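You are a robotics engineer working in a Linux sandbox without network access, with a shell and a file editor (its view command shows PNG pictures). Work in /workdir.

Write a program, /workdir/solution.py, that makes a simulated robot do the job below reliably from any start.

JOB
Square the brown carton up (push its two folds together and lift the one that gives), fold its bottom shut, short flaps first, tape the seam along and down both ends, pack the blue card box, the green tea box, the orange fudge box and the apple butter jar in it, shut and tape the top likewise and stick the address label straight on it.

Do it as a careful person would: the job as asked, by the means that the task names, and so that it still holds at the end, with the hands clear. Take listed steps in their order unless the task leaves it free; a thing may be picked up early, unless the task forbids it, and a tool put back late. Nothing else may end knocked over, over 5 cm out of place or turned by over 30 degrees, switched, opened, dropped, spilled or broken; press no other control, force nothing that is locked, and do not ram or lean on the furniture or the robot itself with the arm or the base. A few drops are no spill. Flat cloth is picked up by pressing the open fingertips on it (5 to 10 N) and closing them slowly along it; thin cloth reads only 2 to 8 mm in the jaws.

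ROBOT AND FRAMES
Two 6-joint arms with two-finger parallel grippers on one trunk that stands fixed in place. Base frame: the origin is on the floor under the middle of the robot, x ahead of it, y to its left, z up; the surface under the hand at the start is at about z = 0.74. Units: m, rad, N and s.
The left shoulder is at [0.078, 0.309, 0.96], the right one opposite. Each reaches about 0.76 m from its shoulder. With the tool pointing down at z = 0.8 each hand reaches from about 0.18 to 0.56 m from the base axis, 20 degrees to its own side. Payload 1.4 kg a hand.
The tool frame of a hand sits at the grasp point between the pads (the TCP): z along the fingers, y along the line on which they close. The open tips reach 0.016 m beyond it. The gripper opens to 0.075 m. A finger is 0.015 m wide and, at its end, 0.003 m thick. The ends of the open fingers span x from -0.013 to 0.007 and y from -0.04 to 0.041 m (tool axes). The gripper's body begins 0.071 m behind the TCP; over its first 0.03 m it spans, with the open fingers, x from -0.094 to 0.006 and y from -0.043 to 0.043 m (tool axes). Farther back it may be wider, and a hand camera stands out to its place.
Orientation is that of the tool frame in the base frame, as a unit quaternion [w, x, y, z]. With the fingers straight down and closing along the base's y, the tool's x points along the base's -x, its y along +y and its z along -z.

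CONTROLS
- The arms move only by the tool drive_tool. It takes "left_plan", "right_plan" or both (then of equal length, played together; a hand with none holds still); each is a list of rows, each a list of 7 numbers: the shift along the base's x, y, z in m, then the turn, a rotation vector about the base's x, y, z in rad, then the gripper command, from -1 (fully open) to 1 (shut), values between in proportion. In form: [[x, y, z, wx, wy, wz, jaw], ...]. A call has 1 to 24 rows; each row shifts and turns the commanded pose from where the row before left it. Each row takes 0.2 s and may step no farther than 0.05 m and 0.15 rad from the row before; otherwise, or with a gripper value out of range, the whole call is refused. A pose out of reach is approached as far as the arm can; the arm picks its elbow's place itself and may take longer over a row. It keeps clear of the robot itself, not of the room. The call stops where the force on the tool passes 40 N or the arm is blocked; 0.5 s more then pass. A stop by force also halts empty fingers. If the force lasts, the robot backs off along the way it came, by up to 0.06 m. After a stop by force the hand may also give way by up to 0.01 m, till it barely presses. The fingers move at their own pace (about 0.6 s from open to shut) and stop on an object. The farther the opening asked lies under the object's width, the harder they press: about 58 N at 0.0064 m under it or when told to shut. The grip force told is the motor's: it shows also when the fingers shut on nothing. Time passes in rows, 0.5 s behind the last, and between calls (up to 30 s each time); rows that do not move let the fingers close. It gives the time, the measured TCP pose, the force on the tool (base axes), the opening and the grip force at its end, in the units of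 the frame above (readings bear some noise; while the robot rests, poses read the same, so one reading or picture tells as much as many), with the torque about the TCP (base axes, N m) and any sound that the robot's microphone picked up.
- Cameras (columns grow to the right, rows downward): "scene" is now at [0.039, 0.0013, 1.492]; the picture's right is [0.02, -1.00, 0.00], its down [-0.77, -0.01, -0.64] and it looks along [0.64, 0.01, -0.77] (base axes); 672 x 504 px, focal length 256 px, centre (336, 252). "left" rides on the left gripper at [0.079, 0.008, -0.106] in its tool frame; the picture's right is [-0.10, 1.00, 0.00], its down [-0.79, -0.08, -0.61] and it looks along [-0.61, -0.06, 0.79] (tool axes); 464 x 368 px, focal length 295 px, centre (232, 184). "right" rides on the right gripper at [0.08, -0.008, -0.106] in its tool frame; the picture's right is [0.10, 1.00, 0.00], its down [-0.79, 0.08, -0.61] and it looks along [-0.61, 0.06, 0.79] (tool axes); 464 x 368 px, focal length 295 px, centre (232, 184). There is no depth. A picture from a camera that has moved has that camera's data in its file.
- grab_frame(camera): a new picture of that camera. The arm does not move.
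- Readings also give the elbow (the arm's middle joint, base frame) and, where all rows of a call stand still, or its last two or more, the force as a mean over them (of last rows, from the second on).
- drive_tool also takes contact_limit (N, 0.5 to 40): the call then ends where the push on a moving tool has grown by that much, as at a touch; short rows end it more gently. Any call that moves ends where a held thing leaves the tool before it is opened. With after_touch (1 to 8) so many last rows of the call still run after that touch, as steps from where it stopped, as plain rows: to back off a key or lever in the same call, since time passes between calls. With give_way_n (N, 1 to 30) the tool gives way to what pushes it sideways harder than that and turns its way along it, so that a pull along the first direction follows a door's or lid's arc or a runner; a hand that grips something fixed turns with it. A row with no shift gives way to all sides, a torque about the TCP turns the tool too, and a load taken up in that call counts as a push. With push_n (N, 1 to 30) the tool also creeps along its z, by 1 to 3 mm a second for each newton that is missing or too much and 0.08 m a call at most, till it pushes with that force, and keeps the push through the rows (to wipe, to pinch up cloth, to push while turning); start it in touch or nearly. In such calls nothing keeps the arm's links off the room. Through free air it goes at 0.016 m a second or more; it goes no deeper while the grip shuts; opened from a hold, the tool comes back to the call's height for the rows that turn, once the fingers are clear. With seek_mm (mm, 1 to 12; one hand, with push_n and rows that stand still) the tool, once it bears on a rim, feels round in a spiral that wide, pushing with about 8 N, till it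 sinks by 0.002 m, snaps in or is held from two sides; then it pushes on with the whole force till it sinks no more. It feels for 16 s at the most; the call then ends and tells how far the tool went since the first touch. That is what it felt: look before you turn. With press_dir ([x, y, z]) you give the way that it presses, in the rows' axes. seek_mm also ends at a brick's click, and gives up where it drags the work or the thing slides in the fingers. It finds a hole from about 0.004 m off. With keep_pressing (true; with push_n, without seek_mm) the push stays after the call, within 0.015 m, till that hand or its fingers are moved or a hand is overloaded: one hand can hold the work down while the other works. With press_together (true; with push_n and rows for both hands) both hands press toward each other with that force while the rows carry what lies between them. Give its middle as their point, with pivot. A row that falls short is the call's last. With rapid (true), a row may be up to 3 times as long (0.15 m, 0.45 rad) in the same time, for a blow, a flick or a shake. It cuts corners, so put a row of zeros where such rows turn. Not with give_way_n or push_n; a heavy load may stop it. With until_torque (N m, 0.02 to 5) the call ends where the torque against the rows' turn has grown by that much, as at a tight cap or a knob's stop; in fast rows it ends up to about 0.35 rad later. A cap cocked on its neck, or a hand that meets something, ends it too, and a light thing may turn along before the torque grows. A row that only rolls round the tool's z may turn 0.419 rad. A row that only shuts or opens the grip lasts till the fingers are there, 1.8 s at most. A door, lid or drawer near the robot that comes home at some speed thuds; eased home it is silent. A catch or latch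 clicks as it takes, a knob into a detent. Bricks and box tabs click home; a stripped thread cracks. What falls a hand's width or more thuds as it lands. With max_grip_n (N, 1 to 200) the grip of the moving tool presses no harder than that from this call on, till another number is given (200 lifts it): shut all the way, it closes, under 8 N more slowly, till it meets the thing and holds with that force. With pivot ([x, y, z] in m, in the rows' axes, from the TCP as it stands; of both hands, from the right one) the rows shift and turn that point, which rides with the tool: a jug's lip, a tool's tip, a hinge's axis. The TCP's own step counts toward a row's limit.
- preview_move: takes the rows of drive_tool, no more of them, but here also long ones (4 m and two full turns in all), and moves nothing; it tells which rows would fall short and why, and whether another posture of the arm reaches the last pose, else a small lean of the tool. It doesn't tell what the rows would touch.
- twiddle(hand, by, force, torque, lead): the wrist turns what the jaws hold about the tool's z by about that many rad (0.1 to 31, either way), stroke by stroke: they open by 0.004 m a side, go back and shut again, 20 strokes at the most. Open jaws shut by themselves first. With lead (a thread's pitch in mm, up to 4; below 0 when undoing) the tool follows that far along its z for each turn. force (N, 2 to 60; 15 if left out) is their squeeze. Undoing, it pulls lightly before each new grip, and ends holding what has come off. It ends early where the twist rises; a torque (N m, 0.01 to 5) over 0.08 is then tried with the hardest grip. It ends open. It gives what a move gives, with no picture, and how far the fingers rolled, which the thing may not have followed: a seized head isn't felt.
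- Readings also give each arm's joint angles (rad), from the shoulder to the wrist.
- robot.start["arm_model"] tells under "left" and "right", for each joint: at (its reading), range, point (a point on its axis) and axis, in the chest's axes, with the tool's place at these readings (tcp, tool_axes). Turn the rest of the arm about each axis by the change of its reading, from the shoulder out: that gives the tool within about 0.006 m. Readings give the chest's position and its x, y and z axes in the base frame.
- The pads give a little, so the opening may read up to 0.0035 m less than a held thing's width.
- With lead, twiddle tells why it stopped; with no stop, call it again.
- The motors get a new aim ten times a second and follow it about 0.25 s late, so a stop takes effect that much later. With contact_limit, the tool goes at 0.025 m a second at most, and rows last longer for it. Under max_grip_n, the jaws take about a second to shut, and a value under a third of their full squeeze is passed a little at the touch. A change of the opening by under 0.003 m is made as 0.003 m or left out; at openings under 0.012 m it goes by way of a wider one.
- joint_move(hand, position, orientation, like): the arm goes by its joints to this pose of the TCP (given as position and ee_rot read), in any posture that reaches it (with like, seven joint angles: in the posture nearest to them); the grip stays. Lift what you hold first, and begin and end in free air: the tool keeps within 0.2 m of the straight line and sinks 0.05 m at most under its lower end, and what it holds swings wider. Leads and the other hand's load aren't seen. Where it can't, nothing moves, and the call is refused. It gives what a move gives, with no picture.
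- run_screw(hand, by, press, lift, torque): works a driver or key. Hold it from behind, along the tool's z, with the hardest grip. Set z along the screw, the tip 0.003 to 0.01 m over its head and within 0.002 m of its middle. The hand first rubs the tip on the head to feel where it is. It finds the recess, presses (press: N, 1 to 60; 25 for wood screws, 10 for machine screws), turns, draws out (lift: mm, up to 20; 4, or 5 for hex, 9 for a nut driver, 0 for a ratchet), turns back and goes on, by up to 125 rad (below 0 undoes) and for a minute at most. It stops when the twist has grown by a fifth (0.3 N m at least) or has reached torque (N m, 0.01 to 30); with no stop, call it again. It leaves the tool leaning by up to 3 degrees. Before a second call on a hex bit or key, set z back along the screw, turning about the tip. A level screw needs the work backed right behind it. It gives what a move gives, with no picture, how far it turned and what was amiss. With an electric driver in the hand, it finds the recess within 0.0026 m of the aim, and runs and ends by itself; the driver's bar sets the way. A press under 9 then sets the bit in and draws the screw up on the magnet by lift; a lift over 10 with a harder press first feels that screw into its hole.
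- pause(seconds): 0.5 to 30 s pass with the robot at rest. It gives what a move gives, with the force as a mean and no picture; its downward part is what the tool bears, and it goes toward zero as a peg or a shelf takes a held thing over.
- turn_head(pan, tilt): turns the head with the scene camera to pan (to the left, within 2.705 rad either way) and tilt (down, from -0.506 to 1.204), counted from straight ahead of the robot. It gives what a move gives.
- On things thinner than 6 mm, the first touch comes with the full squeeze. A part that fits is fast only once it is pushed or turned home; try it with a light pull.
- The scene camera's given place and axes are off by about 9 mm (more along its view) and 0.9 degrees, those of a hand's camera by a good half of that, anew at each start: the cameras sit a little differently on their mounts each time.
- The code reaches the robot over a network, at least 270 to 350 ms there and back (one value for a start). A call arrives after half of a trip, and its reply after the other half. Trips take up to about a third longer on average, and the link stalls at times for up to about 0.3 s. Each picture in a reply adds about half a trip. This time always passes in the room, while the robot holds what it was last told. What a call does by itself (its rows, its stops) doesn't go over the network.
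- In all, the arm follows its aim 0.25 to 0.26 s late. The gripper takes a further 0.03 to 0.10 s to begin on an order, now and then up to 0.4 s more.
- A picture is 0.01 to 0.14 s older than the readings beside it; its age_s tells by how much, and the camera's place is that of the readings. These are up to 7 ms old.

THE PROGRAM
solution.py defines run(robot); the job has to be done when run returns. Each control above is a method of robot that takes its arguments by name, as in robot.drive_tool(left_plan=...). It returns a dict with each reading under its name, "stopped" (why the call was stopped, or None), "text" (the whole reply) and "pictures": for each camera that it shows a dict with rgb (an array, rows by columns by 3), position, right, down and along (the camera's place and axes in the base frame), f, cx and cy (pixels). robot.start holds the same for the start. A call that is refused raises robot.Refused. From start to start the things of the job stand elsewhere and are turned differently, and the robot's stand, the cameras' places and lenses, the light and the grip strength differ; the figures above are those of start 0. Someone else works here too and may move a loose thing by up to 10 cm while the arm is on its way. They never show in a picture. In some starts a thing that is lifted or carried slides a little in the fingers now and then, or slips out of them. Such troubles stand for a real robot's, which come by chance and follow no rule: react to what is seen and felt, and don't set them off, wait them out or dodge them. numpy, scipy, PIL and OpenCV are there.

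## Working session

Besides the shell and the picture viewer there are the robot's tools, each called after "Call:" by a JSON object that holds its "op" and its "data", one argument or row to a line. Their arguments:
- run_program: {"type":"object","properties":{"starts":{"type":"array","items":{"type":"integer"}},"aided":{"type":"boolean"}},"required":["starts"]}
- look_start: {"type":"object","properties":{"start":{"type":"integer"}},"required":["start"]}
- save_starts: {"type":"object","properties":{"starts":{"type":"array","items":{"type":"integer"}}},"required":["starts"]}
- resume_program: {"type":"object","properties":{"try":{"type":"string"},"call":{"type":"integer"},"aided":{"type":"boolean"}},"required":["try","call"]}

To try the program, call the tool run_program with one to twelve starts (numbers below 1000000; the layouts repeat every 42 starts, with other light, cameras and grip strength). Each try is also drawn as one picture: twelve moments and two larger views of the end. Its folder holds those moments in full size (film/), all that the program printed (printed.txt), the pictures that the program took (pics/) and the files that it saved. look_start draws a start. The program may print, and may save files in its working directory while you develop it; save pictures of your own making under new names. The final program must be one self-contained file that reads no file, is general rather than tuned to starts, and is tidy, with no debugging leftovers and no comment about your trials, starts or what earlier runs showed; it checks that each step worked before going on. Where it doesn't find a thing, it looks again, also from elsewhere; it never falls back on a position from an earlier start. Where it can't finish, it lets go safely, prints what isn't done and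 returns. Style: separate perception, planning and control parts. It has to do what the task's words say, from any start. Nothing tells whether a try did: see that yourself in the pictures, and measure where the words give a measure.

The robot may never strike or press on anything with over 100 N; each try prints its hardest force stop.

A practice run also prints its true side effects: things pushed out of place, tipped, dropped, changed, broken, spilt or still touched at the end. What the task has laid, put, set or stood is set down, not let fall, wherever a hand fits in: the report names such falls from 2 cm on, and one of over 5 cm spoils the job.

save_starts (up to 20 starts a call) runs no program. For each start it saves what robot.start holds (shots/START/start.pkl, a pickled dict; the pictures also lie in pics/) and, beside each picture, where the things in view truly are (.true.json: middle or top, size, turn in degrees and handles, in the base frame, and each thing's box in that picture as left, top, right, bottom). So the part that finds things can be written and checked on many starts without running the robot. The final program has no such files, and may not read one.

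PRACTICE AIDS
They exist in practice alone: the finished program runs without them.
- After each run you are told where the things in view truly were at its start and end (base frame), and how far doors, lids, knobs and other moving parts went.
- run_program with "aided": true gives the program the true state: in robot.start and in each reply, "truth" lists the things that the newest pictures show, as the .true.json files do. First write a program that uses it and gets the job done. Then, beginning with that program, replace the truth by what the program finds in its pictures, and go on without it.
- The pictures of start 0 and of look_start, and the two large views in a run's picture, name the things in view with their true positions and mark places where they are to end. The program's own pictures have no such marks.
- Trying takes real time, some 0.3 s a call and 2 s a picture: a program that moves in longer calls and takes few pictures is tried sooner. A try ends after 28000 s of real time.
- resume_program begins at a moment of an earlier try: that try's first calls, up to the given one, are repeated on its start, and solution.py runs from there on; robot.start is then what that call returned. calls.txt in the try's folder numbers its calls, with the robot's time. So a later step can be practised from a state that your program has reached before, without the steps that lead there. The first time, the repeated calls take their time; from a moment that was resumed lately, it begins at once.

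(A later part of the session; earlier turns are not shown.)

```bash
cd /workdir && cat src/60_scripts.py
```

```text
# ======================================================================================
# Planning: the moves of each step
# ======================================================================================

UNKNOWN_ROOM = Room([BASE.box((0.1, -1, 0), (1.2, 1, 0.83)), BASE.box((0.56, -0.6, 0), (1.2, 0.1, 1.02))], [])


def posture(arm, joints):
    return Path(arm, *arm.chain(joints)[:2], spot=NIL)


def showing_postures(arm, view, room):
    """Postures in which the shut fingers' tip is seen, clear of the arm, against a plain ground."""
    random = np.random.default_rng(0)
    tips = random.uniform((0.24, -0.2, 0.86), (0.52, 0.42, 1.0), (12000, 3)) * (1, arm.side, 1) + (0, -0.1, 0)
    turns = Rotation.random(len(tips), random).as_matrix()
    joints, margin = arm.solve(tips - turns @ TIP, turns)
    fine = (margin > 0.15) & (turns[:, 2, 2] < 0) & view.plain()[view.pixels(tips)]
    joints, rays = joints[fine], (view.origin - tips[fine]) / length(view.origin - tips[fine])[:, None]
    centres, radii = arm.balls(joints)
    apart = length(np.cross(centres - tips[fine, None], rays[:, None])) - radii
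    return joints[(apart[:, FINGER_BALLS:].min(1) > 0.022) & (room.clearance(arm, joints) > 0.04)]


def tilted(lean, left=0.0, roll=0.0):
    """Tool axes: straight down, rolled, then tilted to point to the left and away from the robot."""
    return Ry(-lean) @ Rx(left) @ Rz(roll) @ DOWN


def downward(force):
    return vectors(0, 0, -np.asarray(force))


def plan_drag(flat, target, room):
    """Slide the flat carton under the open fingertips."""
    spin, lean = choices(range(-90, 91, 30), (-10, 0, 10))
    frames = flat.toward(target, V(0, 0, 0, 0.25, 0.5, 0.75, 1, 1, 1))
    heights = V(0.06, 0.016, 0.008, 0.008, 0.008, 0.008, 0.008, 0.016, 0.06)
    path = Path(RIGHT, vectors(-0.01, -0.08, heights), Rz(spin) @ tilted(lean), OPEN,
                downward(10 * (heights < 0.01))).within(frames)
    points = frames.place(flat.frame.local(flat.points())[:, None])
    space = room.space(points).min(0)
    if space.min() < min(space[0], space[-1], 0.01) - 0.002:
        raise Setback('there is no room to slide the carton')
    return choose((lean / 15) ** 2 + (spin / 150) ** 2, (room, path)) + Plan(moved=[points])


def plan_squaring(flat, room, most=140):
    """The left fingertip pins the ledge of the lower flap; the right one pushes the far fold up."""
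    lead = -Carton.WALL / 2 - Carton.FLAP
    lean, left, y = choices((25, 21), (-10, -25, -40), (-0.02, 0.015))
    turn = tilted(lean, left, -90)

    def pin(ahead, heights, pushes=NIL):
        return room, Path(LEFT, vectors(lead + np.array(ahead), y, heights), turn, 0, pushes).within(flat.frame)
    plan = choose((25 - lean) / 5 + (left + 10) ** 2 / 900 + 30 * (y + 0.02),
                  pin(-0.015, V(0.06, 0.006, 0), downward([0, 0, 8])),
                  pin([-0.012, -0.008, 0.012], 0.006),
                  pin([0.012], 0.003, V(1, 0, -10)),
                  pin([0.012, -0.01, -0.01], V(0.007, 0.03, 0.07)))

    lean, roll = choices((0, -8, 8, 16), (0, -25, 25))
    shared = room.beside(plan.paths[2])

    def fold(shear, clear=0.0, force=0.0):
        over = ramp(shear, 100, 130)
        y = -0.11 - 0.16 * cosd(shear) - 0.0035 * sind(shear) + over * 0.015 * cosd(shear) - 0.002 * (1 - over)
        z = 0.0035 + 0.16 * sind(shear) - 0.0035 * cosd(shear) - over * 0.015 * sind(shear) - 0.012 * (1 - over)
        points = vectors(lead + 0.02 + 0.06 * over, y - clear, np.maximum(z, 0) + np.maximum(clear - 0.015, 0) * 3)
        return shared, Path(RIGHT, points, tilted(lean, 22, roll), 0, vectors(0, force, 0)).within(flat.frame)
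    start = flat.shear if flat.shear > 12 else 0.0
    arc = np.r_[start + V(2, 5, 8, 12, 16), np.arange(start + 22, most, 8), most]
    plan += choose((lean / 10) ** 2 + (roll / 25) ** 2,
                   fold(start, V(0.035, 0.015, 0.011, -0.004), V(0, 0, 0, 6 if start == 0 else 0)),
                   fold(arc, 0, np.interp(arc, (0, 20, 60), (6, 5, 1.5))),
                   fold(np.r_[np.linspace(most, 75, 7), 75], V(0, 0, 0, 0, 0, 0, 0, 0.025)))
    return plan + sweep(room, np.vstack([replace(flat, shear=shear).points() for shear in (2, 60, 100, most)]))


def plan_raising(arm, tube, target, room):
    """Hook the upper lead flap of the lying carton, pinch it and stand the carton on its tail."""
    tail = Carton.WALL / 2 + (0.002 if tube.tail_shut else Carton.FLAP)
    high = Carton.WIDE + Carton.CARD
    askew, first, last, along = choices((0, 25, 38, 50), (30, 40), (88, 81), (0, 0.04))
    hinge = vectors(-tail - Carton.WALL / 2, arm.side * along, high - Carton.CARD / 2)
    turn = Rz(-arm.side * askew) @ tilted(90, 0, -90 * arm.side)

    def tipped(angles, shares, lift=0.0):
        """Frames on the edge on which the carton stands."""
        frames = tube.toward(target, shares)
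        return frames.child(vectors(tail * (1 - shares) - high / 2 * shares, 0, lift), Ry(angles))

    def phase(angles, shares, lift=0.0, over=0.0, back=0.0, gap=OPEN):
        """The hand tips from its first to its last pitch; beyond that the flap bends."""
        edge = tipped(angles, shares, lift).place(hinge) + tipped(np.minimum(angles, last), shares).along(-Carton.FLAP, 0, 0)
        points = vectors(0.012, 0, over) - np.asarray(back)[..., None] * turn[..., 2]
        return room, Path(arm, points, turn, gap, spot=NIL).within(Frame(edge, tipped(np.clip(angles, first, last), shares).axes))
    parts = np.linspace(0, 1, 7)
    gaps = np.interp(parts, (0, 0.5, 1), (OPEN, 0.022, 0.014))      # narrow before the carton topples by itself
    plan = choose((askew / 55) ** 2 + (first - 30) / 25 + (88 - last) / 7 + 12 * along,
                  phase(0, 0, over=V(0.02, 0.025), back=V(0.06, 0)),
                  phase(first * parts, 0, over=gaps / 2 - 0.0015, gap=gaps),
                  phase(first, 0, over=0.002, gap=0),
                  phase(first + (last - first) * parts, parts, 0.004 + 0.006 * (parts > 0), gap=0),
                  phase(last + (90 - last) * parts, 1, 0.004 - 0.01 * parts, gap=0),
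                  phase(90, 1, over=0.012, back=V(0, 0.045)))
    shares = V(0, 0, 0.3, 0.6, 1, 1)
    body = tube.frame.child(V(tail, 0, 0)).local(tube.points())
    return plan + sweep(room, tipped(V(15, 35, 45, 55, 70, 90), shares).place(body[:, None]))


def plan_ends(frames, room, rise=0.05):
    """Clamp the carton's end walls between the edges of the outer pads and take it through frames."""
    plan = Plan()
    first, last = (Frame(frames.origin[i], frames.axes[i]) for i in (0, -1))
    for arm in ARMS:
        inward, lean = choices((35, 28, 42), range(-10, 61, 10))

        def phase(frame, out, up=0.0, force=0.0):
            return room, Path(arm, vectors(0, arm.side * (Carton.LONG / 2 + 0.0018 + out), up),
                              tilted(lean, -arm.side * inward), OPEN, vectors(0, -arm.side * force, 0.13 * force),
                              (0, arm.side * OPEN / 2, 0.014)).within(frame)
        plan += choose((inward - 35) ** 2 / 100 + (lean / 70) ** 2,
                       phase(first, V(0.03, 0.015, 0, 0), V(rise, 0, 0, 0), V(0, 0, 0, 5)),
                       phase(frames, 0, 0, 5),
                       phase(last, V(0, 0.015, 0.03), V(0, 0, rise)))
        room = room.beside(plan.paths[1])
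    return plan


def plan_tumble(carton, tube, room):
    """Lift the carton by its upper near corners, so that it swings over, and lay it on its far wall."""
    angles = np.arange(0, 91, 7.5)
    shares = ramp(angles, 5, 45)
    half = (Carton.WIDE + Carton.CARD) / 2
    lift = np.interp(angles, (0, 15, 40, 50, 85, 90), (0, 0.01, 0.01, -0.003, -0.003, 0))
    pivots = carton.toward(tube, shares).child(
        vectors(half * (1 - shares) - (Carton.WALL / 2 + Carton.FLAP) * shares, 0, lift))
    tipped = pivots.child(NIL, Ry(angles))
    grips = Frame(tipped.at(0.022 - 2 * half, 0, carton.rim.origin[2] - TABLE_Z - 0.02), pivots.axes)
    body = carton.frame.child(V(half, 0, 0)).local(carton.points())
    return plan_ends(grips, room) + sweep(room, tipped.place(body[:, None]))


def plan_shift(carton, target, room):
    """Slide the shut carton along the table."""
    frames = carton.toward(target, np.linspace(0, 1, 5))
    return (plan_ends(frames.child(V(0, 0, carton.rim.origin[2] - TABLE_Z - 0.025)), room)
            + sweep(room, frames.place(carton.frame.local(carton.points())[:, None])))


def flap_keys(outward, angles, lever, along, clear=0.005, force=1.0):
    """Points, in the rim's frame, and pushes of a fingertip behind the flap on the given side."""
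    short = outward[1] != 0
    hinge = outward * (Carton.LONG if short else Carton.WIDE) / 2 - short * 0.004 * UP
    angles, lever, along, clear, force = (np.asarray(value, float)[..., None]
                                          for value in (angles, lever, along, clear, force))
    blade, back = cosd(angles) * UP - sind(angles) * outward, cosd(angles) * outward + sind(angles) * UP
    moment = (0.12 + 0.1 * np.radians(angles)) * (1 if short else 1.5) * ramp(angles, -3, 12)
    push = force * moment / lever * (0.15 * ramp(angles, 90, 60) * blade - back)    # lest the tip slide to the hinge
    return hinge + along * np.abs(np.cross(outward, UP)) + lever * blade + clear * back, push


NEAR, FAR, TO_LEFT, TO_RIGHT = V(-1, 0, 0), V(1, 0, 0), V(0, 1, 0), V(0, -1, 0)


def plan_steadying(carton, target, room):
    """The right hand pinches its short flap, slides the carton to its place and folds the flap half way.

    That keeps the carton square; pushed on its flaps alone, it would fold flat again.
    """
    lean, along, most = choices((15, 5, 25), (0, -0.02, 0.02), (48, 40))
    frames = carton.toward(target, np.linspace(0, 1, 4)).child(carton.frame.local(carton.rim.origin))

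    def phase(rim, angle, gap, rise=0.0):
        flap = rim.child(V(0, -Carton.LONG / 2, -0.004), Rx(-angle))
        return Path(RIGHT, vectors(along, 0, Carton.FLAP - 0.011 + rise), tilted(lean), gap, spot=NIL).within(flap)
    boxes = replace(target, near=0, far=0).boxes()
    placed = room.touching(*boxes[:5], boxes[6])
    return (choose(((lean - 15) / 20) ** 2 + (48 - most) / 4,
                   (room.touching(*carton.boxes()), phase(carton.rim, carton.right, 0.06, V(0.045, 0))),
                   (room, phase(frames, carton.right, 0)),
                   (placed, phase(target.rim, most * np.linspace(0.25, 1, 4), 0)),
                   (placed, phase(target.rim, most * V(0.7, 0.6), 0.03, V(0, 0.045))))
            + sweep(room, frames.place(carton.rim.local(carton.points())[:, None])))


HOLD_GAP = 0.056


def plan_short_flaps(carton, room, *beside):
    """The left hand, astride the far flap, folds its short flap and holds it; the right bends its one well over."""
    rim, boxes = carton.rim, replace(carton, near=0, far=0).boxes()
    room = room.touching(*boxes[:4], boxes[4])
    askew, last = choices((0, -7, 7), (70, 64))

    def left(angle, clear=0.004, force=1.0, outside=0.012, extra=NIL):
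        lever = np.interp(angle, (0, 90), (0.062, 0.047))
        points, pushes = flap_keys(TO_LEFT, angle, lever, Carton.WIDE / 2 + outside - HOLD_GAP, clear, force)
        turn = Rz(askew) @ tilted(0, -60 - (last - 60) * ramp(angle, 0, 90), -90)
        return room.beside(*beside), Path(LEFT, points, turn, HOLD_GAP, pushes + extra, (0.003, -HOLD_GAP / 2, 0.016)).within(rim)
    angles = np.linspace(-6, 90, 11)
    plan = choose((askew / 7) ** 2 + (70 - last) / 4, left(V(-6, -6), V(0.045, 0.015)), left(angles),
                  left(V(102), force=0, outside=0.005, extra=downward(15)))

    lean, inward, upright, roll = choices((15, 30, 45), (45, 32, 20), (8, 18), (90, 70, 50))
    shared = room.touching(boxes[6]).beside(plan.paths[2])

    def right(angle, clear=0.005, force=1.0, shift=NIL):
        share = np.interp(angle, (0, 90, 140), (0, 0.6, 1))
        lever = np.interp(angle, (100, 150), (0.055, 0.062))
        points, pushes = flap_keys(TO_RIGHT, angle, lever, share * (upright - 8) / 500, clear, force)
        turn = tilted(lean + (upright - lean) * share, inward + (10 - inward) * ramp(angle, 30, 140), roll)
        return shared, Path(RIGHT, points + shift, turn, 0, pushes).within(rim)
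    return plan + choose((lean / 60) ** 2 + ((45 - inward) / 25) ** 2 + ((90 - roll) / 50) ** 2,
                         right(V(10, 10), V(0.025, 0.012), 0, shift=np.outer((0.04, 0), UP)),
                         right(angles[2:], force=ramp(angles[2:], 20, 45)),
                         right(np.arange(100, 157, 8)),
                         right(V(145, 125, 100, 80, 70), V(0.005, 0.005, 0.005, 0.005, 0.03), 0))


def plan_long_flaps(carton, room, *beside):
    """The right hand folds the near flap and stays astride its edge; the left folds the far one and holds both."""
    rim, boxes = carton.rim, replace(carton, far=0).boxes()
    angles = np.r_[-6, np.arange(0, 91, 10)]
    left_by, = choices((0, 10, -10, -20))
    shared = room.touching(*boxes[:4], boxes[6]).beside(*beside)

    def right(angle, clear=0.003, force=1.0, extra=NIL, shift=NIL):
        lever = np.interp(angle, (30, 90), (0.063, 0.05))
        points, pushes = flap_keys(NEAR, angle, lever, np.interp(angle, (35, 90), (0.03, 0.0)), clear, force)
        return shared, Path(RIGHT, points + shift, Rz(left_by) @ tilted(45, 0, 90), OPEN, pushes + extra,
                            (0, -OPEN / 2, 0.016)).within(rim)
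    plan = choose((left_by / 12) ** 2,
                  right(V(-6, -6), V(0.035, 0.015), shift=np.outer((0.04, 0), UP)),
                  right(angles),
                  right(V(90), 0.002, 0, downward(12)),
                  right(V(90, 90), V(0.01, 0.05), 0, shift=np.outer((0.005, 0.03), NEAR)))

    askew, left_by = choices((0, -15, 15, -30), (-48, -40, -56))
    shared = room.touching(*boxes[:4]).beside(plan.paths[2])

    def left(angle, clear=0.003, force=1.0, extra=NIL):
        points, pushes = flap_keys(FAR, angle, 0.057, 0.06, clear, force)
        return shared, Path(LEFT, points, Rz(askew) @ tilted(0, left_by, -90), HOLD_GAP,
                            pushes + extra, (0, HOLD_GAP / 2, 0.016)).within(rim)
    plan += choose((askew / 20) ** 2 + ((left_by + 48) / 12) ** 2,
                   left(V(-6), 0.01), left(angles), left(V(90), 0.002, 0, downward(17)))
    hold = plan.paths[-1]
    plan.paths[-1] = replace(hold, points=hold.tcp() + hold.turns @ TIP, spot=TIP)
    return plan


def plan_holding(carton, room):
    """The left hand presses down the long flaps, which have sprung back."""
    askew, left_by = choices((0, -15, 15, -30), (-48, -40, -56))
    path = Path(LEFT, vectors(-0.002, 0.06, V(0.085, 0.05, 0.002)), Rz(askew) @ tilted(0, left_by, -90), HOLD_GAP,
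                downward([0, 0, 17])).within(carton.rim)
    return choose((askew / 20) ** 2 + ((left_by + 48) / 12) ** 2, (room.touching(*carton.boxes()[:4]), path))


GUN_GRASP = Frame(V(-0.197, 0.0325, Gun.MIDDLE - 0.004), tilted(8, 0, 180))
GUN_GAP = 0.062


def in_hand(thing, grasp):
    """Points of a thing in the frame of the tool that has it by the given grasp."""
    return grasp.local(thing.frame.local(thing.points(0.06)))


def grasping(arm, frame, grasp, gap, *rises):
    """The tool at a grasp of the thing with the given frame, raised by each of the heights."""
    return Path(arm, grasp.origin, grasp.axes, gap, spot=NIL).within(frame).shifted(np.outer(rises, UP))


def plan_gun_lift(gun, room):
    """Take the gun by its handle, as it is held for taping."""
    grasp = Frame(GUN_GRASP.origin[None, None], GUN_GRASP.axes)
    held = in_hand(gun, GUN_GRASP)
    return choose([0], (room.touching(*gun.boxes()[1:]), grasping(RIGHT, gun.frame, grasp, GUN_GAP, 0.09, 0)),
                  (room, replace(grasping(RIGHT, gun.frame, grasp, 0, 0.02, 0.1), held=held)))


def plan_gun_slide(gun, target, room):
    """Slide the gun along the table by its handle."""
    roll, lean = choices((0, 180), (10, 22, 35))
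    grasp = Frame(GUN_GRASP.origin + vectors(-0.03 * (roll == 0), 0, 0), tilted(lean, 0, roll))
    frames = gun.toward(target, np.linspace(0, 1, 5))
    return (choose((lean / 30) ** 2, (room.touching(*gun.boxes()[1:]), grasping(RIGHT, gun.frame, grasp, GUN_GAP, 0.09, 0)),
                   (room, grasping(RIGHT, frames, grasp, 0, 0.002)),
                   (room, grasping(RIGHT, target.frame, grasp, GUN_GAP, 0, 0.09)))
            + sweep(room, frames.place(gun.frame.local(gun.points())[:, None])))


def plan_gun_pull(gun, room):
    """Reach over the handle of a gun that is too far off and draw it nearer."""
    lean, askew = choices((20, 30, 40, 50), (0, -15, 15))
    handle = gun.handle().at(0.03, 0, 0)
    side = -np.sign(gun.frame.local(RIGHT.root)[1])
    turn = Rz(heading(handle - RIGHT.root) + askew) @ tilted(lean)
    across = side * (0.012 + sind(lean) / cosd(lean) * V(-0.01, 0.024, 0.024, 0.024, -0.01)
                     + V(0.014, 0.014, -0.05, -0.038, -0.038))
    path = Path(RIGHT, handle + gun.frame.along(0, across, V(0.045, -0.008, -0.008, -0.008, 0.045)), turn)
    return choose((lean / 30) ** 2 + (askew / 20) ** 2, (room.touching(*gun.boxes()), path[:, :2]), (room, path[:, 2:]))


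def plan_taping(carton, grasp, room):
    """Roll the tape up the right wall, along the seam and down the left wall, where it is cut."""
    rim, top = carton.rim, replace(carton, near=90, right=90, far=90, left=90).boxes()[:8]
    wall = Carton.LONG / 2 + 0.015
    upright = np.array([(0, 0, -1), (0, -1, 0), (-1, 0, 0)], float)
    held = in_hand(Gun(0, 0, 0), grasp)
    room = room.touching(*top)
    lowest, = choices((45, 48, 55))

    def phase(*keys):
        y, z, share, sideways, down = np.array(keys, float).T
        turn = Rx((lowest - 92) * share + 2) @ upright @ grasp.axes
        return room, Path(RIGHT, vectors(0, y, z), turn, 0, vectors(0, sideways, -down),
                          grasp.local(Gun.MIDDLE * UP), held).within(rim)
    plan = choose((lowest - 45) / 2,
                  phase((-wall - 0.035, 0.03, 0, 0, 0), (-wall - 0.03, -0.05, 0, 0, 0), (-wall - 0.008, -0.053, 0, 0, 0)),
                  phase(*[(-wall, -0.053, 0, 1.5, 0)] * 2),
                  phase((-wall, -0.053, 0, 4.5, 0), (-wall, -0.011, 0, 4.5, 0)),
                  phase((-wall - 0.004, -0.008, 0, 0, 0), (-wall - 0.004, 0.012, 0, 0, 0), (-0.118, 0.02, 0, 0, 0),
                        (-0.105, 0.02, 0, 0, 0)),
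                  phase((-0.105, 0.014, 0, 0, 6), (-0.03, 0.014, 0.05, 0, 6)),
                  phase((0.08, 0.014, 0.8, 0, 6), (0.098, 0.014, 0.8, 0, 6), (0.098, 0.014, 0.8, 0, 1.5)),
                  phase((0.1, 0.018, 0.8, 0, 0), (0.122, 0.018, 0.85, 0, 0), (wall + 0.006, 0.005, 0.9, 0, 0),
                        (wall + 0.006, -0.008, 1, 0, 0)),
                  phase((wall, -0.008, 1, -4.5, 0), (wall, -0.05, 1, -4.5, 0), (wall, -0.05, 0.65, -4.5, 0)),
                  phase((wall + 0.015, -0.04, 0.8, 0, 0), (wall + 0.015, 0.05, 0.6, 0, 0), (-0.12, 0.06, 0, 0, 0)))

    toward, tilt, roll, y = choices((45, 30, 60, 75), (45, 60), range(0, 360, 45), (0.05, 0.02))
    press = Path(LEFT, vectors(0.06, y, V(0.035, 0.008, 0.002)), Rz(toward) @ tilted(-tilt, 0, roll), 0,
                 downward([0, 0, 20])).within(rim)
    gun = plan.paths[4][-1:] + plan.paths[5][:1] + plan.paths[7][1:2]
    return plan + choose(10 * (0.05 - y) + (tilt - 45) / 50, (room.beside(gun.divided([4, 3]), plan.paths[8]), press))


def good_grasp(good, spin, lean, left=0.0, deepest=0.022):
    depth = min(good.size[2] - 0.004, deepest) - 0.03 * np.abs(sind(left)) * (good.size[2] < 0.03)
    turn = Rz(spin) @ tilted(lean, left)
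    return Frame(vectors(0, 0, good.size[2] - depth) - turn @ TIP, turn)


def with_held(plan, good):
    """The plan of taking a good and carrying it, with the good in the hand on its middle paths."""
    take = plan.paths[0]
    held = Frame(take.tcp()[-1], take.turns[-1]).local(good.points(0.03))
    plan.paths[1:-1] = [replace(path, held=held) for path in plan.paths[1:-1]]
    return plan


def plan_move(arm, good, target, room):
    """Take a good across its width and set it down elsewhere. Jaws that come askew turn it square."""
    leans = (0, 15, 30, 45, -15, -30, -45)
    spin, lean, askew, left = (choices(range(0, 360, 30), leans, [0], [0]) if good.round
                               else choices((0, 180), leans, (0, -18, 18), (0, -8, 8)))
    meeting, grasp = good_grasp(good, spin + askew, lean, left), good_grasp(good, spin, lean, left)
    gap = min(OPEN, good.size[1] + 0.024)
    plan = choose((lean / 30) ** 2 + (askew / 12) ** 2 + (left / 6) ** 2,
                  (room, grasping(arm, good.frame, meeting, gap, 0.07, 0)),
                  (room, grasping(arm, good.frame, meeting, 0, 0.07)),
                  (room, grasping(arm, target.frame, grasp, 0, 0.07, 0)),
                  (room, grasping(arm, target.frame, grasp, gap, 0, 0.07)))
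    return with_held(plan, good) + sweep(room, target.points())


# The goods go into two stacks, which leave room for the right short flap to be bent inward.
# For each: how far beyond the seam its middle is, how much the hand leans, and what it lies on.
STOWAGE = {'blue card box': (0.04, 20, None), 'green tea box': (-0.032, 0, None),
           'orange fudge box': (-0.032, 0, 'green tea box'), 'apple butter jar': (0.042, 16, 'blue card box')}
PACKING_DEPTH = 0.014


def plan_stowing(good, carton, room):
    """The right hand, which fits the carton only lengthwise, enters at the middle and goes over to a wall."""
    across, lean, under = STOWAGE[good.name]
    floor = 0.008 + sum(below.size[2] for below in GOODS if below.name == under) + good.size[1] / 2 * sind(lean)
    over = Carton.WALL + Carton.FLAP + 0.025 - floor
    grasp = good_grasp(good, np.zeros((1, 1)), 0, deepest=PACKING_DEPTH)

    def phase(gap, shares, rises):
        leans = lean * np.interp(rises, (0.07, over), (1, 0.4))
        frames = carton.frame.child(vectors(across * shares, 0.01, floor + rises), Ry(-leans) @ Rz(-90))
        return room, grasping(RIGHT, frames, grasp, gap, 0)
    return choose([0], phase(0, V(0.3, 0.4, 1, 1), V(over, 0.07, 0.03, 0)),
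                  phase(good.size[1] + 0.01, V(1, 1, 0.4, 0.3) - V(0, 0.01, 0, 0) * lean, V(0, 0.025, 0.07, over)))


def plan_packing(good, carton, room):
    """Take a good from the table and stow it."""
    spin, = choices(range(0, 360, 30) if good.round else (0, 180))
    grasp, outside = good_grasp(good, spin, 0, deepest=PACKING_DEPTH), room.holding(*carton.boxes())
    plan = choose(0 * spin, (outside, grasping(RIGHT, good.frame, grasp, min(OPEN, good.size[1] + 0.024), 0.07, 0)),
                  (outside, grasping(RIGHT, good.frame, grasp, 0, 0.07)))
    return with_held(plan + plan_stowing(good, carton, room), good)


def plan_labelling(feeder, carton, room):
    """The left hand draws the label off and lays it along one half of the top; the right rubs it down."""
    rim, top = carton.rim.child(V(0, 0, Carton.CARD / 2)), carton.boxes()
    askew, roll, half = choices((0, 15, -15, 30, -30, 45), (-90, 90), (-1, 1))
    hold = vectors(-LABEL[0] / 2 + 0.016, 0.018 * sind(askew) * 2, 0)

    def at_feeder(gap, back, up):
        turn = Rz(-askew) @ tilted(78, 0, roll)
        points = hold + vectors(-np.array(back) * cosd(askew), np.array(back) * sind(askew), up)
        return room.holding(*top).touching(feeder.boxes()[0]), Path(LEFT, points, turn, gap).within(feeder.label())

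    def at_carton(gap, back, up):
        label = rim.child(vectors(0.038 * half, 0.008, 0), Rz(-90))
        points = hold + vectors(-np.array(back) * cosd(askew), np.array(back) * sind(askew), up)
        return (room.holding(feeder.boxes()[0]).touching(*top),
                Path(LEFT, points, Rz(-askew) @ tilted(68, 0, roll), gap).within(label))
    plan = choose((askew / 15) ** 2 + (roll > 0) / 2,
                  at_feeder(0.026, (0.05, 0.036, 0), (0.03, 0, 0)),
                  at_feeder(0, (0.01, 0.03, 0.05, 0.05), (0.003, 0.013, 0.043, 0.11)),
                  at_carton(0, (-0.014, -0.014, -0.008, -0.003, 0), (0.11, 0.068, 0.04, 0.02, 0.007)),
                  at_carton(0.009, (0, 0.03, 0.06), (0.011, 0.014, 0.06)))

    middle = np.sign(rim.local(plan.paths[2].points[-1])[0]) * 0.038
    lean, roll = choices((30, 40, -30), (0, 45, 90, -45, -90))

    def rub(across, along, up, force):
        return Path(RIGHT, vectors(middle + np.array(across), along, up), tilted(lean, 15, roll), 0,
                    downward(force)).within(rim)
    room = room.holding(feeder.boxes()[0]).touching(*top)
    return plan + choose((lean / 60) ** 2, (room.beside(plan.paths[2][-1:]), rub(0, -0.025, (0.04, 0.006, 0), (0, 0, 8))),
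                         (room, rub((0, 0.02, 0.02, -0.02, -0.02), (0.058, 0.058, -0.042, -0.042, 0.058), 0, 7)),
                         (room, rub(-0.02, 0.058, (0.005, 0.05), 0)))
```

```bash
cd /workdir && cat src/10_geometry.py src/20_robot.py src/30_things.py
```

```text
"""Erect a flat carton, tape its bottom, pack four goods, tape its top and label it.

Parts: geometry, robot model, things, perception, planning, control, the job.
Units are m, N and s; joint angles are in rad and all other angles in degrees.
A carton's frame has x pointing away from the robot, y along the seam to the left, z up.
"""
import itertools
from dataclasses import dataclass, field, replace

import cv2
import numpy as np
from scipy.optimize import least_squares
from scipy.spatial import cKDTree
from scipy.spatial.transform import Rotation


class Setback(Exception):
    """A step did not go as it should; it may be tried again."""


# ======================================================================================
# Geometry
# ======================================================================================

def V(*values):
    return np.array(values, float)


UP = V(0, 0, 1)
NIL = V(0, 0, 0)
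TABLE_Z = 0.74


def axis_turn(axis, degrees):
    """Rotation matrices about a base axis, one for each angle given."""
    angle = np.radians(degrees)
    i, j = (axis + 1) % 3, (axis + 2) % 3
    turn = np.zeros(np.shape(angle) + (3, 3))
    turn[..., axis, axis] = 1
    turn[..., i, i] = turn[..., j, j] = np.cos(angle)
    turn[..., j, i], turn[..., i, j] = np.sin(angle), -np.sin(angle)
    return turn


def Rx(degrees):
    return axis_turn(0, degrees)


def Ry(degrees):
    return axis_turn(1, degrees)


def Rz(degrees):
    return axis_turn(2, degrees)


def turn_of(vector):
    return Rotation.from_rotvec(vector).as_matrix()


def turn_between(first, second):
    """Rotation vector, in base axes, that takes the first orientation to the second."""
    return Rotation.from_matrix(second @ np.swapaxes(first, -1, -2)).as_rotvec()


def turned(turn, vector):
    return np.einsum('...ij,...j->...i', turn, vector)


def vectors(x, y, z):
    return np.stack(np.broadcast_arrays(x, y, z), -1).astype(float)


def length(vector):
    return np.linalg.norm(vector, axis=-1)


def sind(degrees):
    return np.sin(np.radians(degrees))


def cosd(degrees):
    return np.cos(np.radians(degrees))


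def heading(vector):
    return np.degrees(np.arctan2(vector[..., 1], vector[..., 0]))


def wrapped(degrees, period=360):
    return (degrees + period / 2) % period - period / 2


@dataclass
class Frame:
    """An origin and three axes, or a stack of them."""
    origin: np.ndarray
    axes: np.ndarray

    @staticmethod
    def level(x, y, yaw, z=TABLE_Z):
        return Frame(vectors(x, y, z), Rz(yaw))

    def at(self, x, y, z):
        return self.place(vectors(x, y, z))

    def along(self, x, y, z):
        return turned(self.axes, vectors(x, y, z))

    def place(self, points):
        return self.origin + turned(self.axes, points)

    def local(self, points):
        return (points - self.origin) @ self.axes

    def child(self, offset, turn=np.eye(3)):
        return Frame(self.place(offset), self.axes @ turn)

    def box(self, low, high):
        return Box(self.place(np.add(low, high) / 2), self.axes, np.abs(np.subtract(high, low)) / 2)


BASE = Frame(NIL, np.eye(3))
CORNERS = np.array(list(itertools.product((-1, 1), repeat=3)), float)


@dataclass
class Box(Frame):
    half: np.ndarray

    def corners(self):
        return self.place(CORNERS * self.half)

    def distance(self, points):
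        """Signed distance of points from the box."""
        beyond = np.abs(self.local(points)) - self.half
        x, y, z = np.moveaxis(beyond, -1, 0)
        depth = np.maximum(np.maximum(x, y), z)
        outside = np.maximum(beyond, 0)
        return np.sqrt(np.einsum('...i,...i', outside, outside)) + np.minimum(depth, 0)

    def points(self, spacing):
        """A grid that fills the box."""
        lines = [np.linspace(-half, half, int(2 * half / spacing + 1.9)) if half > 0.002 else [0]
                 for half in self.half]
        return self.place(np.array(list(itertools.product(*lines)), float))


# ======================================================================================
# Robot model
# ======================================================================================

DOWN = np.diag([-1.0, 1.0, -1.0])       # fingers down, closing along y, camera toward the robot
TIP = V(0, 0, 0.016)                    # fingertips in the tool frame
OPEN = 0.075
PLATFORM = BASE.box((-0.3, -0.45, 0.6), (0.16, 0.45, 0.893))
TRUNK = BASE.box((-0.1, -0.07, 0.8), (0.07, 0.07, 1.6))

# Balls round one half of a hand: x, y, z, radius and the share of the opening added to y.
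HALF_HAND = np.array(
    [(0, .001, .013, .004, .5), (-.002, .003, -.003, .007, .5), (-.004, .005, -.022, .01, .5),
     (-.005, .009, -.042, .012, .5), (-.028, .008, -.048, .012, .5), (-.006, .011, -.06, .013, .5),
     (-.035, .011, -.062, .012, .5), (-.062, .011, -.066, .01, .5)]
    + [ball for x in (-.009, -.044, -.079)
       for ball in ((x, .03, -.086, .017, 0), (x, .016, -.08, .012, .5))])
HAND = np.vstack([np.stack([HALF_HAND, HALF_HAND * (1, -1, 1, 1, -1)], 1).reshape(-1, 5),
                  [(-.044, 0, -.115, .032, 0), (-.044, 0, -.15, .032, 0), (.08, 0, -.11, .018, 0),
                   (.045, 0, -.115, .009, 0), (.015, 0, -.115, .009, 0)]])
# The ends of the shut fingers: back and front edge, half the thickness and z of some sections.
SECTIONS = [np.array([(x, y, z) for x in (back, front) for y in (-half, half)])
            for back, front, half, z in ((-.005, .005, .002, .016), (-.011, .006, .004, .006),
                                         (-.028, .006, .011, -.019), (-.058, .006, .02, -.045))]
SHUT_FINGERS = [np.vstack(pair) for pair in zip(SECTIONS, SECTIONS[1:])]
FINGER_BALLS = 8                        # the first balls of HAND cover the ends of the fingers


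class Arm:
    """Kinematics and bulk of one arm; every method also takes stacks of poses.

    Joints are told as the motors read them. The links stand otherwise, by their sag and by errors
    (of each joint's zero, then of the arm's place) that are found by calibration.
    """

    LOW = V(-2.583, -1.536, 0.035, -1.536, 0.035, -2.059)
    HIGH = V(3.019, 2.059, 3.054, 1.536, 3.107, 2.059)
    STIFFNESS = V(80, 80, 80, 10, 10, 10)
    FLEX = V(0, 0.0008, 0.0009, 0.007, 0.017, 0)
    UPPER, FORE, CRANK, LINK = 0.264, np.hypot(0.245, 0.06), np.arctan2(0.06, 0.245), 0.074
    WRIST_TO_TCP = V(0.0439, 0, 0.1663)
    RADII = V(0.032, 0.035, 0.04, 0.062, 0.05, 0.033, 0.036, 0.03, *[0.04] * 6)
    PARKED = V(-1.5, -0.4, 1.95, 0.9, np.pi / 2, 0)

    def __init__(self, name, side):
        self.name, self.side = name, side
        self.root = V(0.06, 0.3 * side, 0.96)
        self.errors = np.zeros(9)

    def sag(self, joints):
        _, lift, bend, nod, sway, _ = np.moveaxis(joints, -1, 0)
        pitch = lift + bend + nod - np.pi / 2
        at_nod = np.cos(pitch) * (1.09 + 0.62 * np.sin(sway))
        at_bend = at_nod + 4.9 * np.sin(lift + bend - self.CRANK)
        return self.FLEX * np.stack([0 * lift, at_bend + 8.4 * np.sin(lift), at_bend, at_nod,
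                                     0.62 * np.cos(sway) * np.sin(pitch), 0 * lift], -1)

    def chain(self, joints, errors=None):
        """TCP, tool axes, and a point on and the direction of each joint's axis."""
        errors = self.errors if errors is None else errors
        tcp, turn, points, axes = self.ideal(joints + errors[:6] + self.sag(joints))
        return tcp + errors[6:], turn, points + errors[6:], axes

    def ideal(self, joints):
        """The chain as the robot reckons it."""
        swing, lift, bend, nod, sway, roll = np.moveaxis(joints, -1, 0)[..., None]
        out = turned(Rz(np.degrees(-self.side * swing[..., 0])), V(1, 0, 0))
        across = np.cross(UP, out)
        shoulder = self.root + 0.02 * out
        elbow = shoulder + self.UPPER * (np.sin(lift) * out + np.cos(lift) * UP)
        fore = lift + bend - self.CRANK
        knuckle = elbow + self.FORE * (np.sin(fore) * out + np.cos(fore) * UP)
        pitch = lift + bend + nod - np.pi / 2
        link, top = np.cos(pitch) * out - np.sin(pitch) * UP, np.sin(pitch) * out + np.cos(pitch) * UP
        wrist = knuckle + self.LINK * link
        z = np.sin(sway) * link - self.side * np.cos(sway) * across
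        x = -np.cos(roll) * top - self.side * np.sin(roll) * np.cross(top, z)
        turn = np.stack([x, np.cross(z, x), z], -1)
        points = np.stack([self.root + 0 * out, shoulder, elbow, knuckle, wrist, wrist], -2)
        axes = np.stack([-self.side * UP + 0 * out, across, across, across,
                         self.side * top, -self.side * z], -2)
        return wrist + turn @ self.WRIST_TO_TCP, turn, points, axes

    def solve(self, tcp, turn):
        """Joint angles for a pose, and their margin from the limits (below 0: out of reach)."""
        wrist = tcp - turn @ self.WRIST_TO_TCP - self.root - self.errors[6:]
        swing = np.arctan2(wrist[..., 1], wrist[..., 0])
        out = vectors(np.cos(swing), np.sin(swing), 0)
        x, z = turn[..., 0], turn[..., 2]
        sway = np.arcsin(np.clip((z * np.cross(UP, out)).sum(-1), -1, 1))
        pitch = np.arctan2(-z[..., 2], (z * out).sum(-1))
        far = length(wrist[..., :2]) - 0.02 - self.LINK * np.cos(pitch)
        high = wrist[..., 2] + self.LINK * np.sin(pitch)
        span = np.hypot(far, high)
        cosine = (span ** 2 - self.UPPER ** 2 - self.FORE ** 2) / (2 * self.UPPER * self.FORE)
        bend = np.arccos(np.clip(cosine, -1, 1))
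        lift = np.arctan2(far, high) - np.arctan2(self.FORE * np.sin(bend),
                                                  self.UPPER + self.FORE * np.cos(bend))
        top = out * np.sin(pitch)[..., None] + UP * np.cos(pitch)[..., None]
        roll = np.arctan2((x * np.cross(top, z)).sum(-1), -(x * top).sum(-1))
        joints = np.stack([-self.side * swing, lift, bend + self.CRANK,
                           pitch - lift - bend - self.CRANK + np.pi / 2,
                           np.pi / 2 + self.side * sway, -self.side * roll], -1)
        joints = joints - self.errors[:6] - self.sag(joints)
        margin = np.minimum(joints - self.LOW, self.HIGH - joints).min(-1)
        margin = np.minimum(margin, (self.UPPER + self.FORE - 0.004 - span) * 10)
        return joints, np.minimum(margin, (length(wrist[..., :2]) - 0.08) * 5)

    def jacobian(self, joints, spot):
        """Shift of a spot on the tool for each joint (6 by 3)."""
        tcp, turn, points, axes = self.chain(joints)
        return np.cross(axes, (tcp + turn @ spot)[..., None, :] - points)

    def balls(self, joints, gap=0.0, held=None):
        """Centres and radii of balls round the hand, what it holds and the arm, in this order."""
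        tcp, turn, points, axes = self.chain(joints)
        carried = HAND[:, :4] + np.outer(HAND[:, 4], V(0, gap, 0, 0))
        if held is not None:
            carried = np.vstack([carried, np.c_[held, np.full(len(held), 0.004)]])
        _, shoulder, elbow, knuckle, wrist, _ = np.moveaxis(points, -2, 0)
        bow = np.cross(knuckle - elbow, axes[..., 2, :]) * 0.055 / self.FORE
        top = self.side * axes[..., 4, :]
        links = [wrist, (wrist + knuckle) / 2, knuckle, elbow, elbow + bow,
                 wrist + 0.04 * top, wrist + 0.07 * top, 0.75 * wrist + 0.25 * knuckle + 0.06 * top]
        links += [elbow + (knuckle - elbow) * t + bow * (1 - t) for t in (0.15, 0.35, 0.55, 0.75)]
        links += [shoulder + (elbow - shoulder) * t for t in (0.5, 0.75)]
        centres = tcp[..., None, :] + carried[:, :3] @ np.swapaxes(turn, -1, -2)
        return (np.concatenate([centres, np.stack(links, -2)], -2),
                np.r_[carried[:, 3], self.RADII])


LEFT, RIGHT = ARMS = Arm('left', 1), Arm('right', -1)


def other(arm):
    return RIGHT if arm is LEFT else LEFT


# ======================================================================================
# Things
# ======================================================================================

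def disc(radius, *heights):
    angles = np.arange(0, 360, 22.5)
    return np.vstack([vectors(radius * cosd(angles), radius * sind(angles), z) for z in heights])


@dataclass(frozen=True)
class Thing:
    """Something that stands on the table: boxes give its bulk, hulls its outline in a picture."""
    x: float
    y: float
    yaw: float

    @property
    def frame(self):
        return Frame.level(self.x, self.y, self.yaw)

    def boxes(self):
        raise NotImplementedError

    def hulls(self):
        return [box.corners() for box in self.boxes()]

    def holes(self):
        return []

    def points(self, spacing=0.04):
        return np.vstack([box.points(spacing) for box in self.boxes()])

    def apart(self, other):
        return np.hypot(self.x - other.x, self.y - other.y)

    def toward(self, other, shares):
        """Frames on the way to the place of another."""
        return Frame.level(self.x + (other.x - self.x) * shares, self.y + (other.y - self.y) * shares,
                           self.yaw + (other.yaw - self.yaw) * shares)


@dataclass(frozen=True)
class Table(Thing):
    """Its frame lies in the middle of the near edge."""
    DEPTH, WIDTH = 0.65, 1.2

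    def boxes(self):
        return [self.frame.box((0, -self.WIDTH / 2, -0.03), (self.DEPTH, self.WIDTH / 2, 0))]

    def hulls(self):
        return [self.boxes()[0].corners()[1::2]]

    def inset(self, points):
        """How far points lie within the edges."""
        x, y, _ = np.moveaxis(self.frame.local(points), -1, 0)
        return np.min([x, self.DEPTH - x, self.WIDTH / 2 - np.abs(y)], 0)


@dataclass(frozen=True)
class Leaflet(Thing):
    """A board that leans away from the robot; its frame lies on its foot."""
    WIDTH, HEIGHT, LEAN = 0.42, 0.297, 28

    def boxes(self):
        return [self.frame.child(NIL, Ry(self.LEAN)).box((-0.004, -self.WIDTH / 2, 0),
                                                         (0.05, self.WIDTH / 2, self.HEIGHT))]

    def hulls(self):
        return [self.frame.child(NIL, Ry(self.LEAN)).box((0, -self.WIDTH / 2, 0),
                                                         (0, self.WIDTH / 2, self.HEIGHT)).corners()]


LABEL = V(0.114, 0.076, 0)


@dataclass(frozen=True)
class Feeder(Thing):
    """The label lies on top and juts out toward the frame's -x."""
    name = 'label feeder'
    HEIGHT, LABEL_AT = 0.075, -0.026

    def boxes(self):
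        return [self.frame.box((-0.056, -0.057, 0), (0.056, 0.057, self.HEIGHT)), self.label()]

    def label(self):
        return Box(self.frame.at(self.LABEL_AT, 0, self.HEIGHT), self.frame.axes, LABEL / 2)

    def hulls(self):
        return [self.boxes()[0].corners()]

    def holes(self):
        return [self.label().corners()]


@dataclass(frozen=True)
class Good(Thing):
    name: str
    size: tuple
    tint: tuple                         # log of red over green and of green over blue
    tolerance: tuple                    # spread in hue and least share of the tint's strength
    round: bool = False
    z: float = TABLE_Z

    @property
    def frame(self):
        return Frame.level(self.x, self.y, self.yaw, self.z)

    def boxes(self):
        long, wide, high = self.size
        return [self.frame.box((-long / 2, -wide / 2, 0), (long / 2, wide / 2, high))]

    def hulls(self):
        """Of the jar, only the lid."""
        long, _, high = self.size
        return [self.frame.place(disc(long / 2, high - 0.011, high))] if self.round else super().hulls()


GOODS = [Good(0, 0, 0, 'blue card box', (0.09, 0.058, 0.02), (-0.33, -0.55), (0.5, 0.3)),
         Good(0, 0, 0, 'green tea box', (0.1, 0.052, 0.038), (-0.42, 0.46), (0.5, 0.22)),
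         Good(0, 0, 0, 'orange fudge box', (0.075, 0.048, 0.03), (0.62, 0.8), (0.4, 0.5)),
         Good(0, 0, 0, 'apple butter jar', (0.048, 0.048, 0.048), (0.17, 0.63), (0.27, 0.4), round=True)]


@dataclass(frozen=True)
class Gun(Thing):
    """The tape gun on its side; its frame lies under the roller, with x from handle to roller."""
    name = 'tape gun'
    ROLL = V(-0.117, 0.056, 0)
    HANDLE = 0.022                      # its width in the jaws
    MIDDLE = 0.029                      # height of the tape's and the handle's middle
    WEIGHT, CENTRE = 4.5, V(-0.155, 0.05, MIDDLE)

    def handle(self):
        return self.frame.box((-0.294, 0.02, 0.013), (-0.175, 0.045, 0.045))

    def boxes(self):
        return [self.handle(), self.frame.box((-0.12, -0.013, 0), (0.013, 0.035, 0.056)),
                *[self.frame.child(self.ROLL, Rz(yaw)).box((-0.056, -0.03, 0), (0.056, 0.03, 0.058))
                  for yaw in (0, 60, 120)]]

    def hulls(self):
        """Only the red parts: handle and hub."""
        return [self.handle().corners(), self.frame.place(self.ROLL + disc(0.038, 0.056))]


@dataclass(frozen=True)
class HeldGun:
    """The gun in a hand, and how it has slid and tipped from the grasp that was meant."""
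    hand: Frame
    meant: Frame
    slid: float = 0.0
    tipped: float = 0.0

    @property
    def grasp(self):
        """The tool's frame in the gun's."""
        return Frame(self.meant.origin - V(self.slid, 0, 0), Ry(-self.tipped) @ self.meant.axes)

    def hulls(self):
        """Handle, roll, plate, and the tape from the roll to the roller."""
        roller, roll = disc(0.013, 0.005, 0.053), Gun.ROLL + disc(0.056, 0.005, 0.053)
        plate = np.vstack([disc(0.013, 0), Gun.ROLL + disc(0.03, 0)])
        parts = Gun(0, 0, 0).handle().corners() - TABLE_Z * UP, roll, plate, np.vstack([roller, roll[3::16]])
        return [self.hand.place(self.grasp.local(part)) for part in parts]

    def holes(self):
        return []


@dataclass(frozen=True)
class Carton(Thing):
    """The carton, lying on a long wall or standing on one end, with its frame on the table.

    The lead end faces the robot or is up. Flap angles count inward from straight on; those of the
    lead end are, as it stands, the near, right, far and left flap's.
    """
    standing: bool = False
    shear: float = 2.0                  # angle between the walls: 0 flat, 90 square
    near: float = 0.0
    right: float = 0.0
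    far: float = 0.0
    left: float = 0.0
    tail_shut: bool = False

    name = 'carton'
    LONG, WIDE, WALL, FLAP, CARD = 0.2234, 0.1634, 0.101, 0.08, 0.0035

    @property
    def rim(self):
        """Frame in the middle of the upper flaps' hinges, as the carton stands."""
        return self.frame.child(V(0, 0, self.WALL + (0.002 if self.tail_shut else self.FLAP + 0.001)))

    def panels(self):
        """The four corners of each wall, then of each lead flap, then of each open tail flap."""
        slant = self.WIDE * V(sind(self.shear), -cosd(self.shear), 0)
        first = V(0, self.LONG / 2, 0) - (slant / 2 if self.standing else 0)
        ring = first + np.array([NIL, V(0, -self.LONG, 0), V(0, -self.LONG, 0) + slant, slant])
        start, end = ring, np.roll(ring, -1, 0)
        inward = np.cross(UP, end - start) / length(end - start)[:, None]
        angles = V(self.near, self.right, self.far, self.left)[:, None]
        sunk = V(0, 0.004, 0, 0.004)[:, None] * UP
        reach = self.FLAP * (cosd(angles) * UP + sind(angles) * inward)

        def strip(low, high):
            return np.stack([start + low, end + low, end + high, start + high], 1)
        quads = [strip(-self.WALL * UP, NIL), strip(-sunk, reach - sunk)]
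        if not self.tail_shut:
            quads.append(strip(-self.WALL * UP, sunk - (self.WALL + self.FLAP) * UP))
        if self.standing:
            return self.rim.place(np.concatenate(quads))
        return self.frame.child(V(-self.WALL / 2, 0, self.CARD), Ry(-90)).place(np.concatenate(quads))

    def hulls(self):
        panels = self.panels()
        return [*panels, panels[:4, 0] if self.tail_shut else panels[8:, 2]]

    def boxes(self):
        boxes = []
        for a, b, _, d in self.panels():
            u, v = (b - a) / length(b - a), (d - a) / length(d - a)
            boxes.append(Box((b + d) / 2, np.c_[u, v, np.cross(u, v)],
                             V(length(b - a), length(d - a), self.CARD) / 2))
        return boxes


@dataclass
class Scene:
    """What is known to be where."""
    table: Table
    leaflet: Leaflet
    brown_print: np.ndarray             # points of the leaflet that could be taken for the carton
    feeder: Feeder = None
    gun: Gun = None
    carton: Carton = None
    goods: dict = field(default_factory=dict)

    def things(self, *without):
        things = [self.leaflet, self.feeder, self.gun, self.carton, *self.goods.values()]
        return [thing for thing in things if thing and not any(thing is out for out in without)]

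    def room(self, *without):
        return Room([box for thing in self.things(*without) for box in thing.boxes()], self.table.boxes())
```

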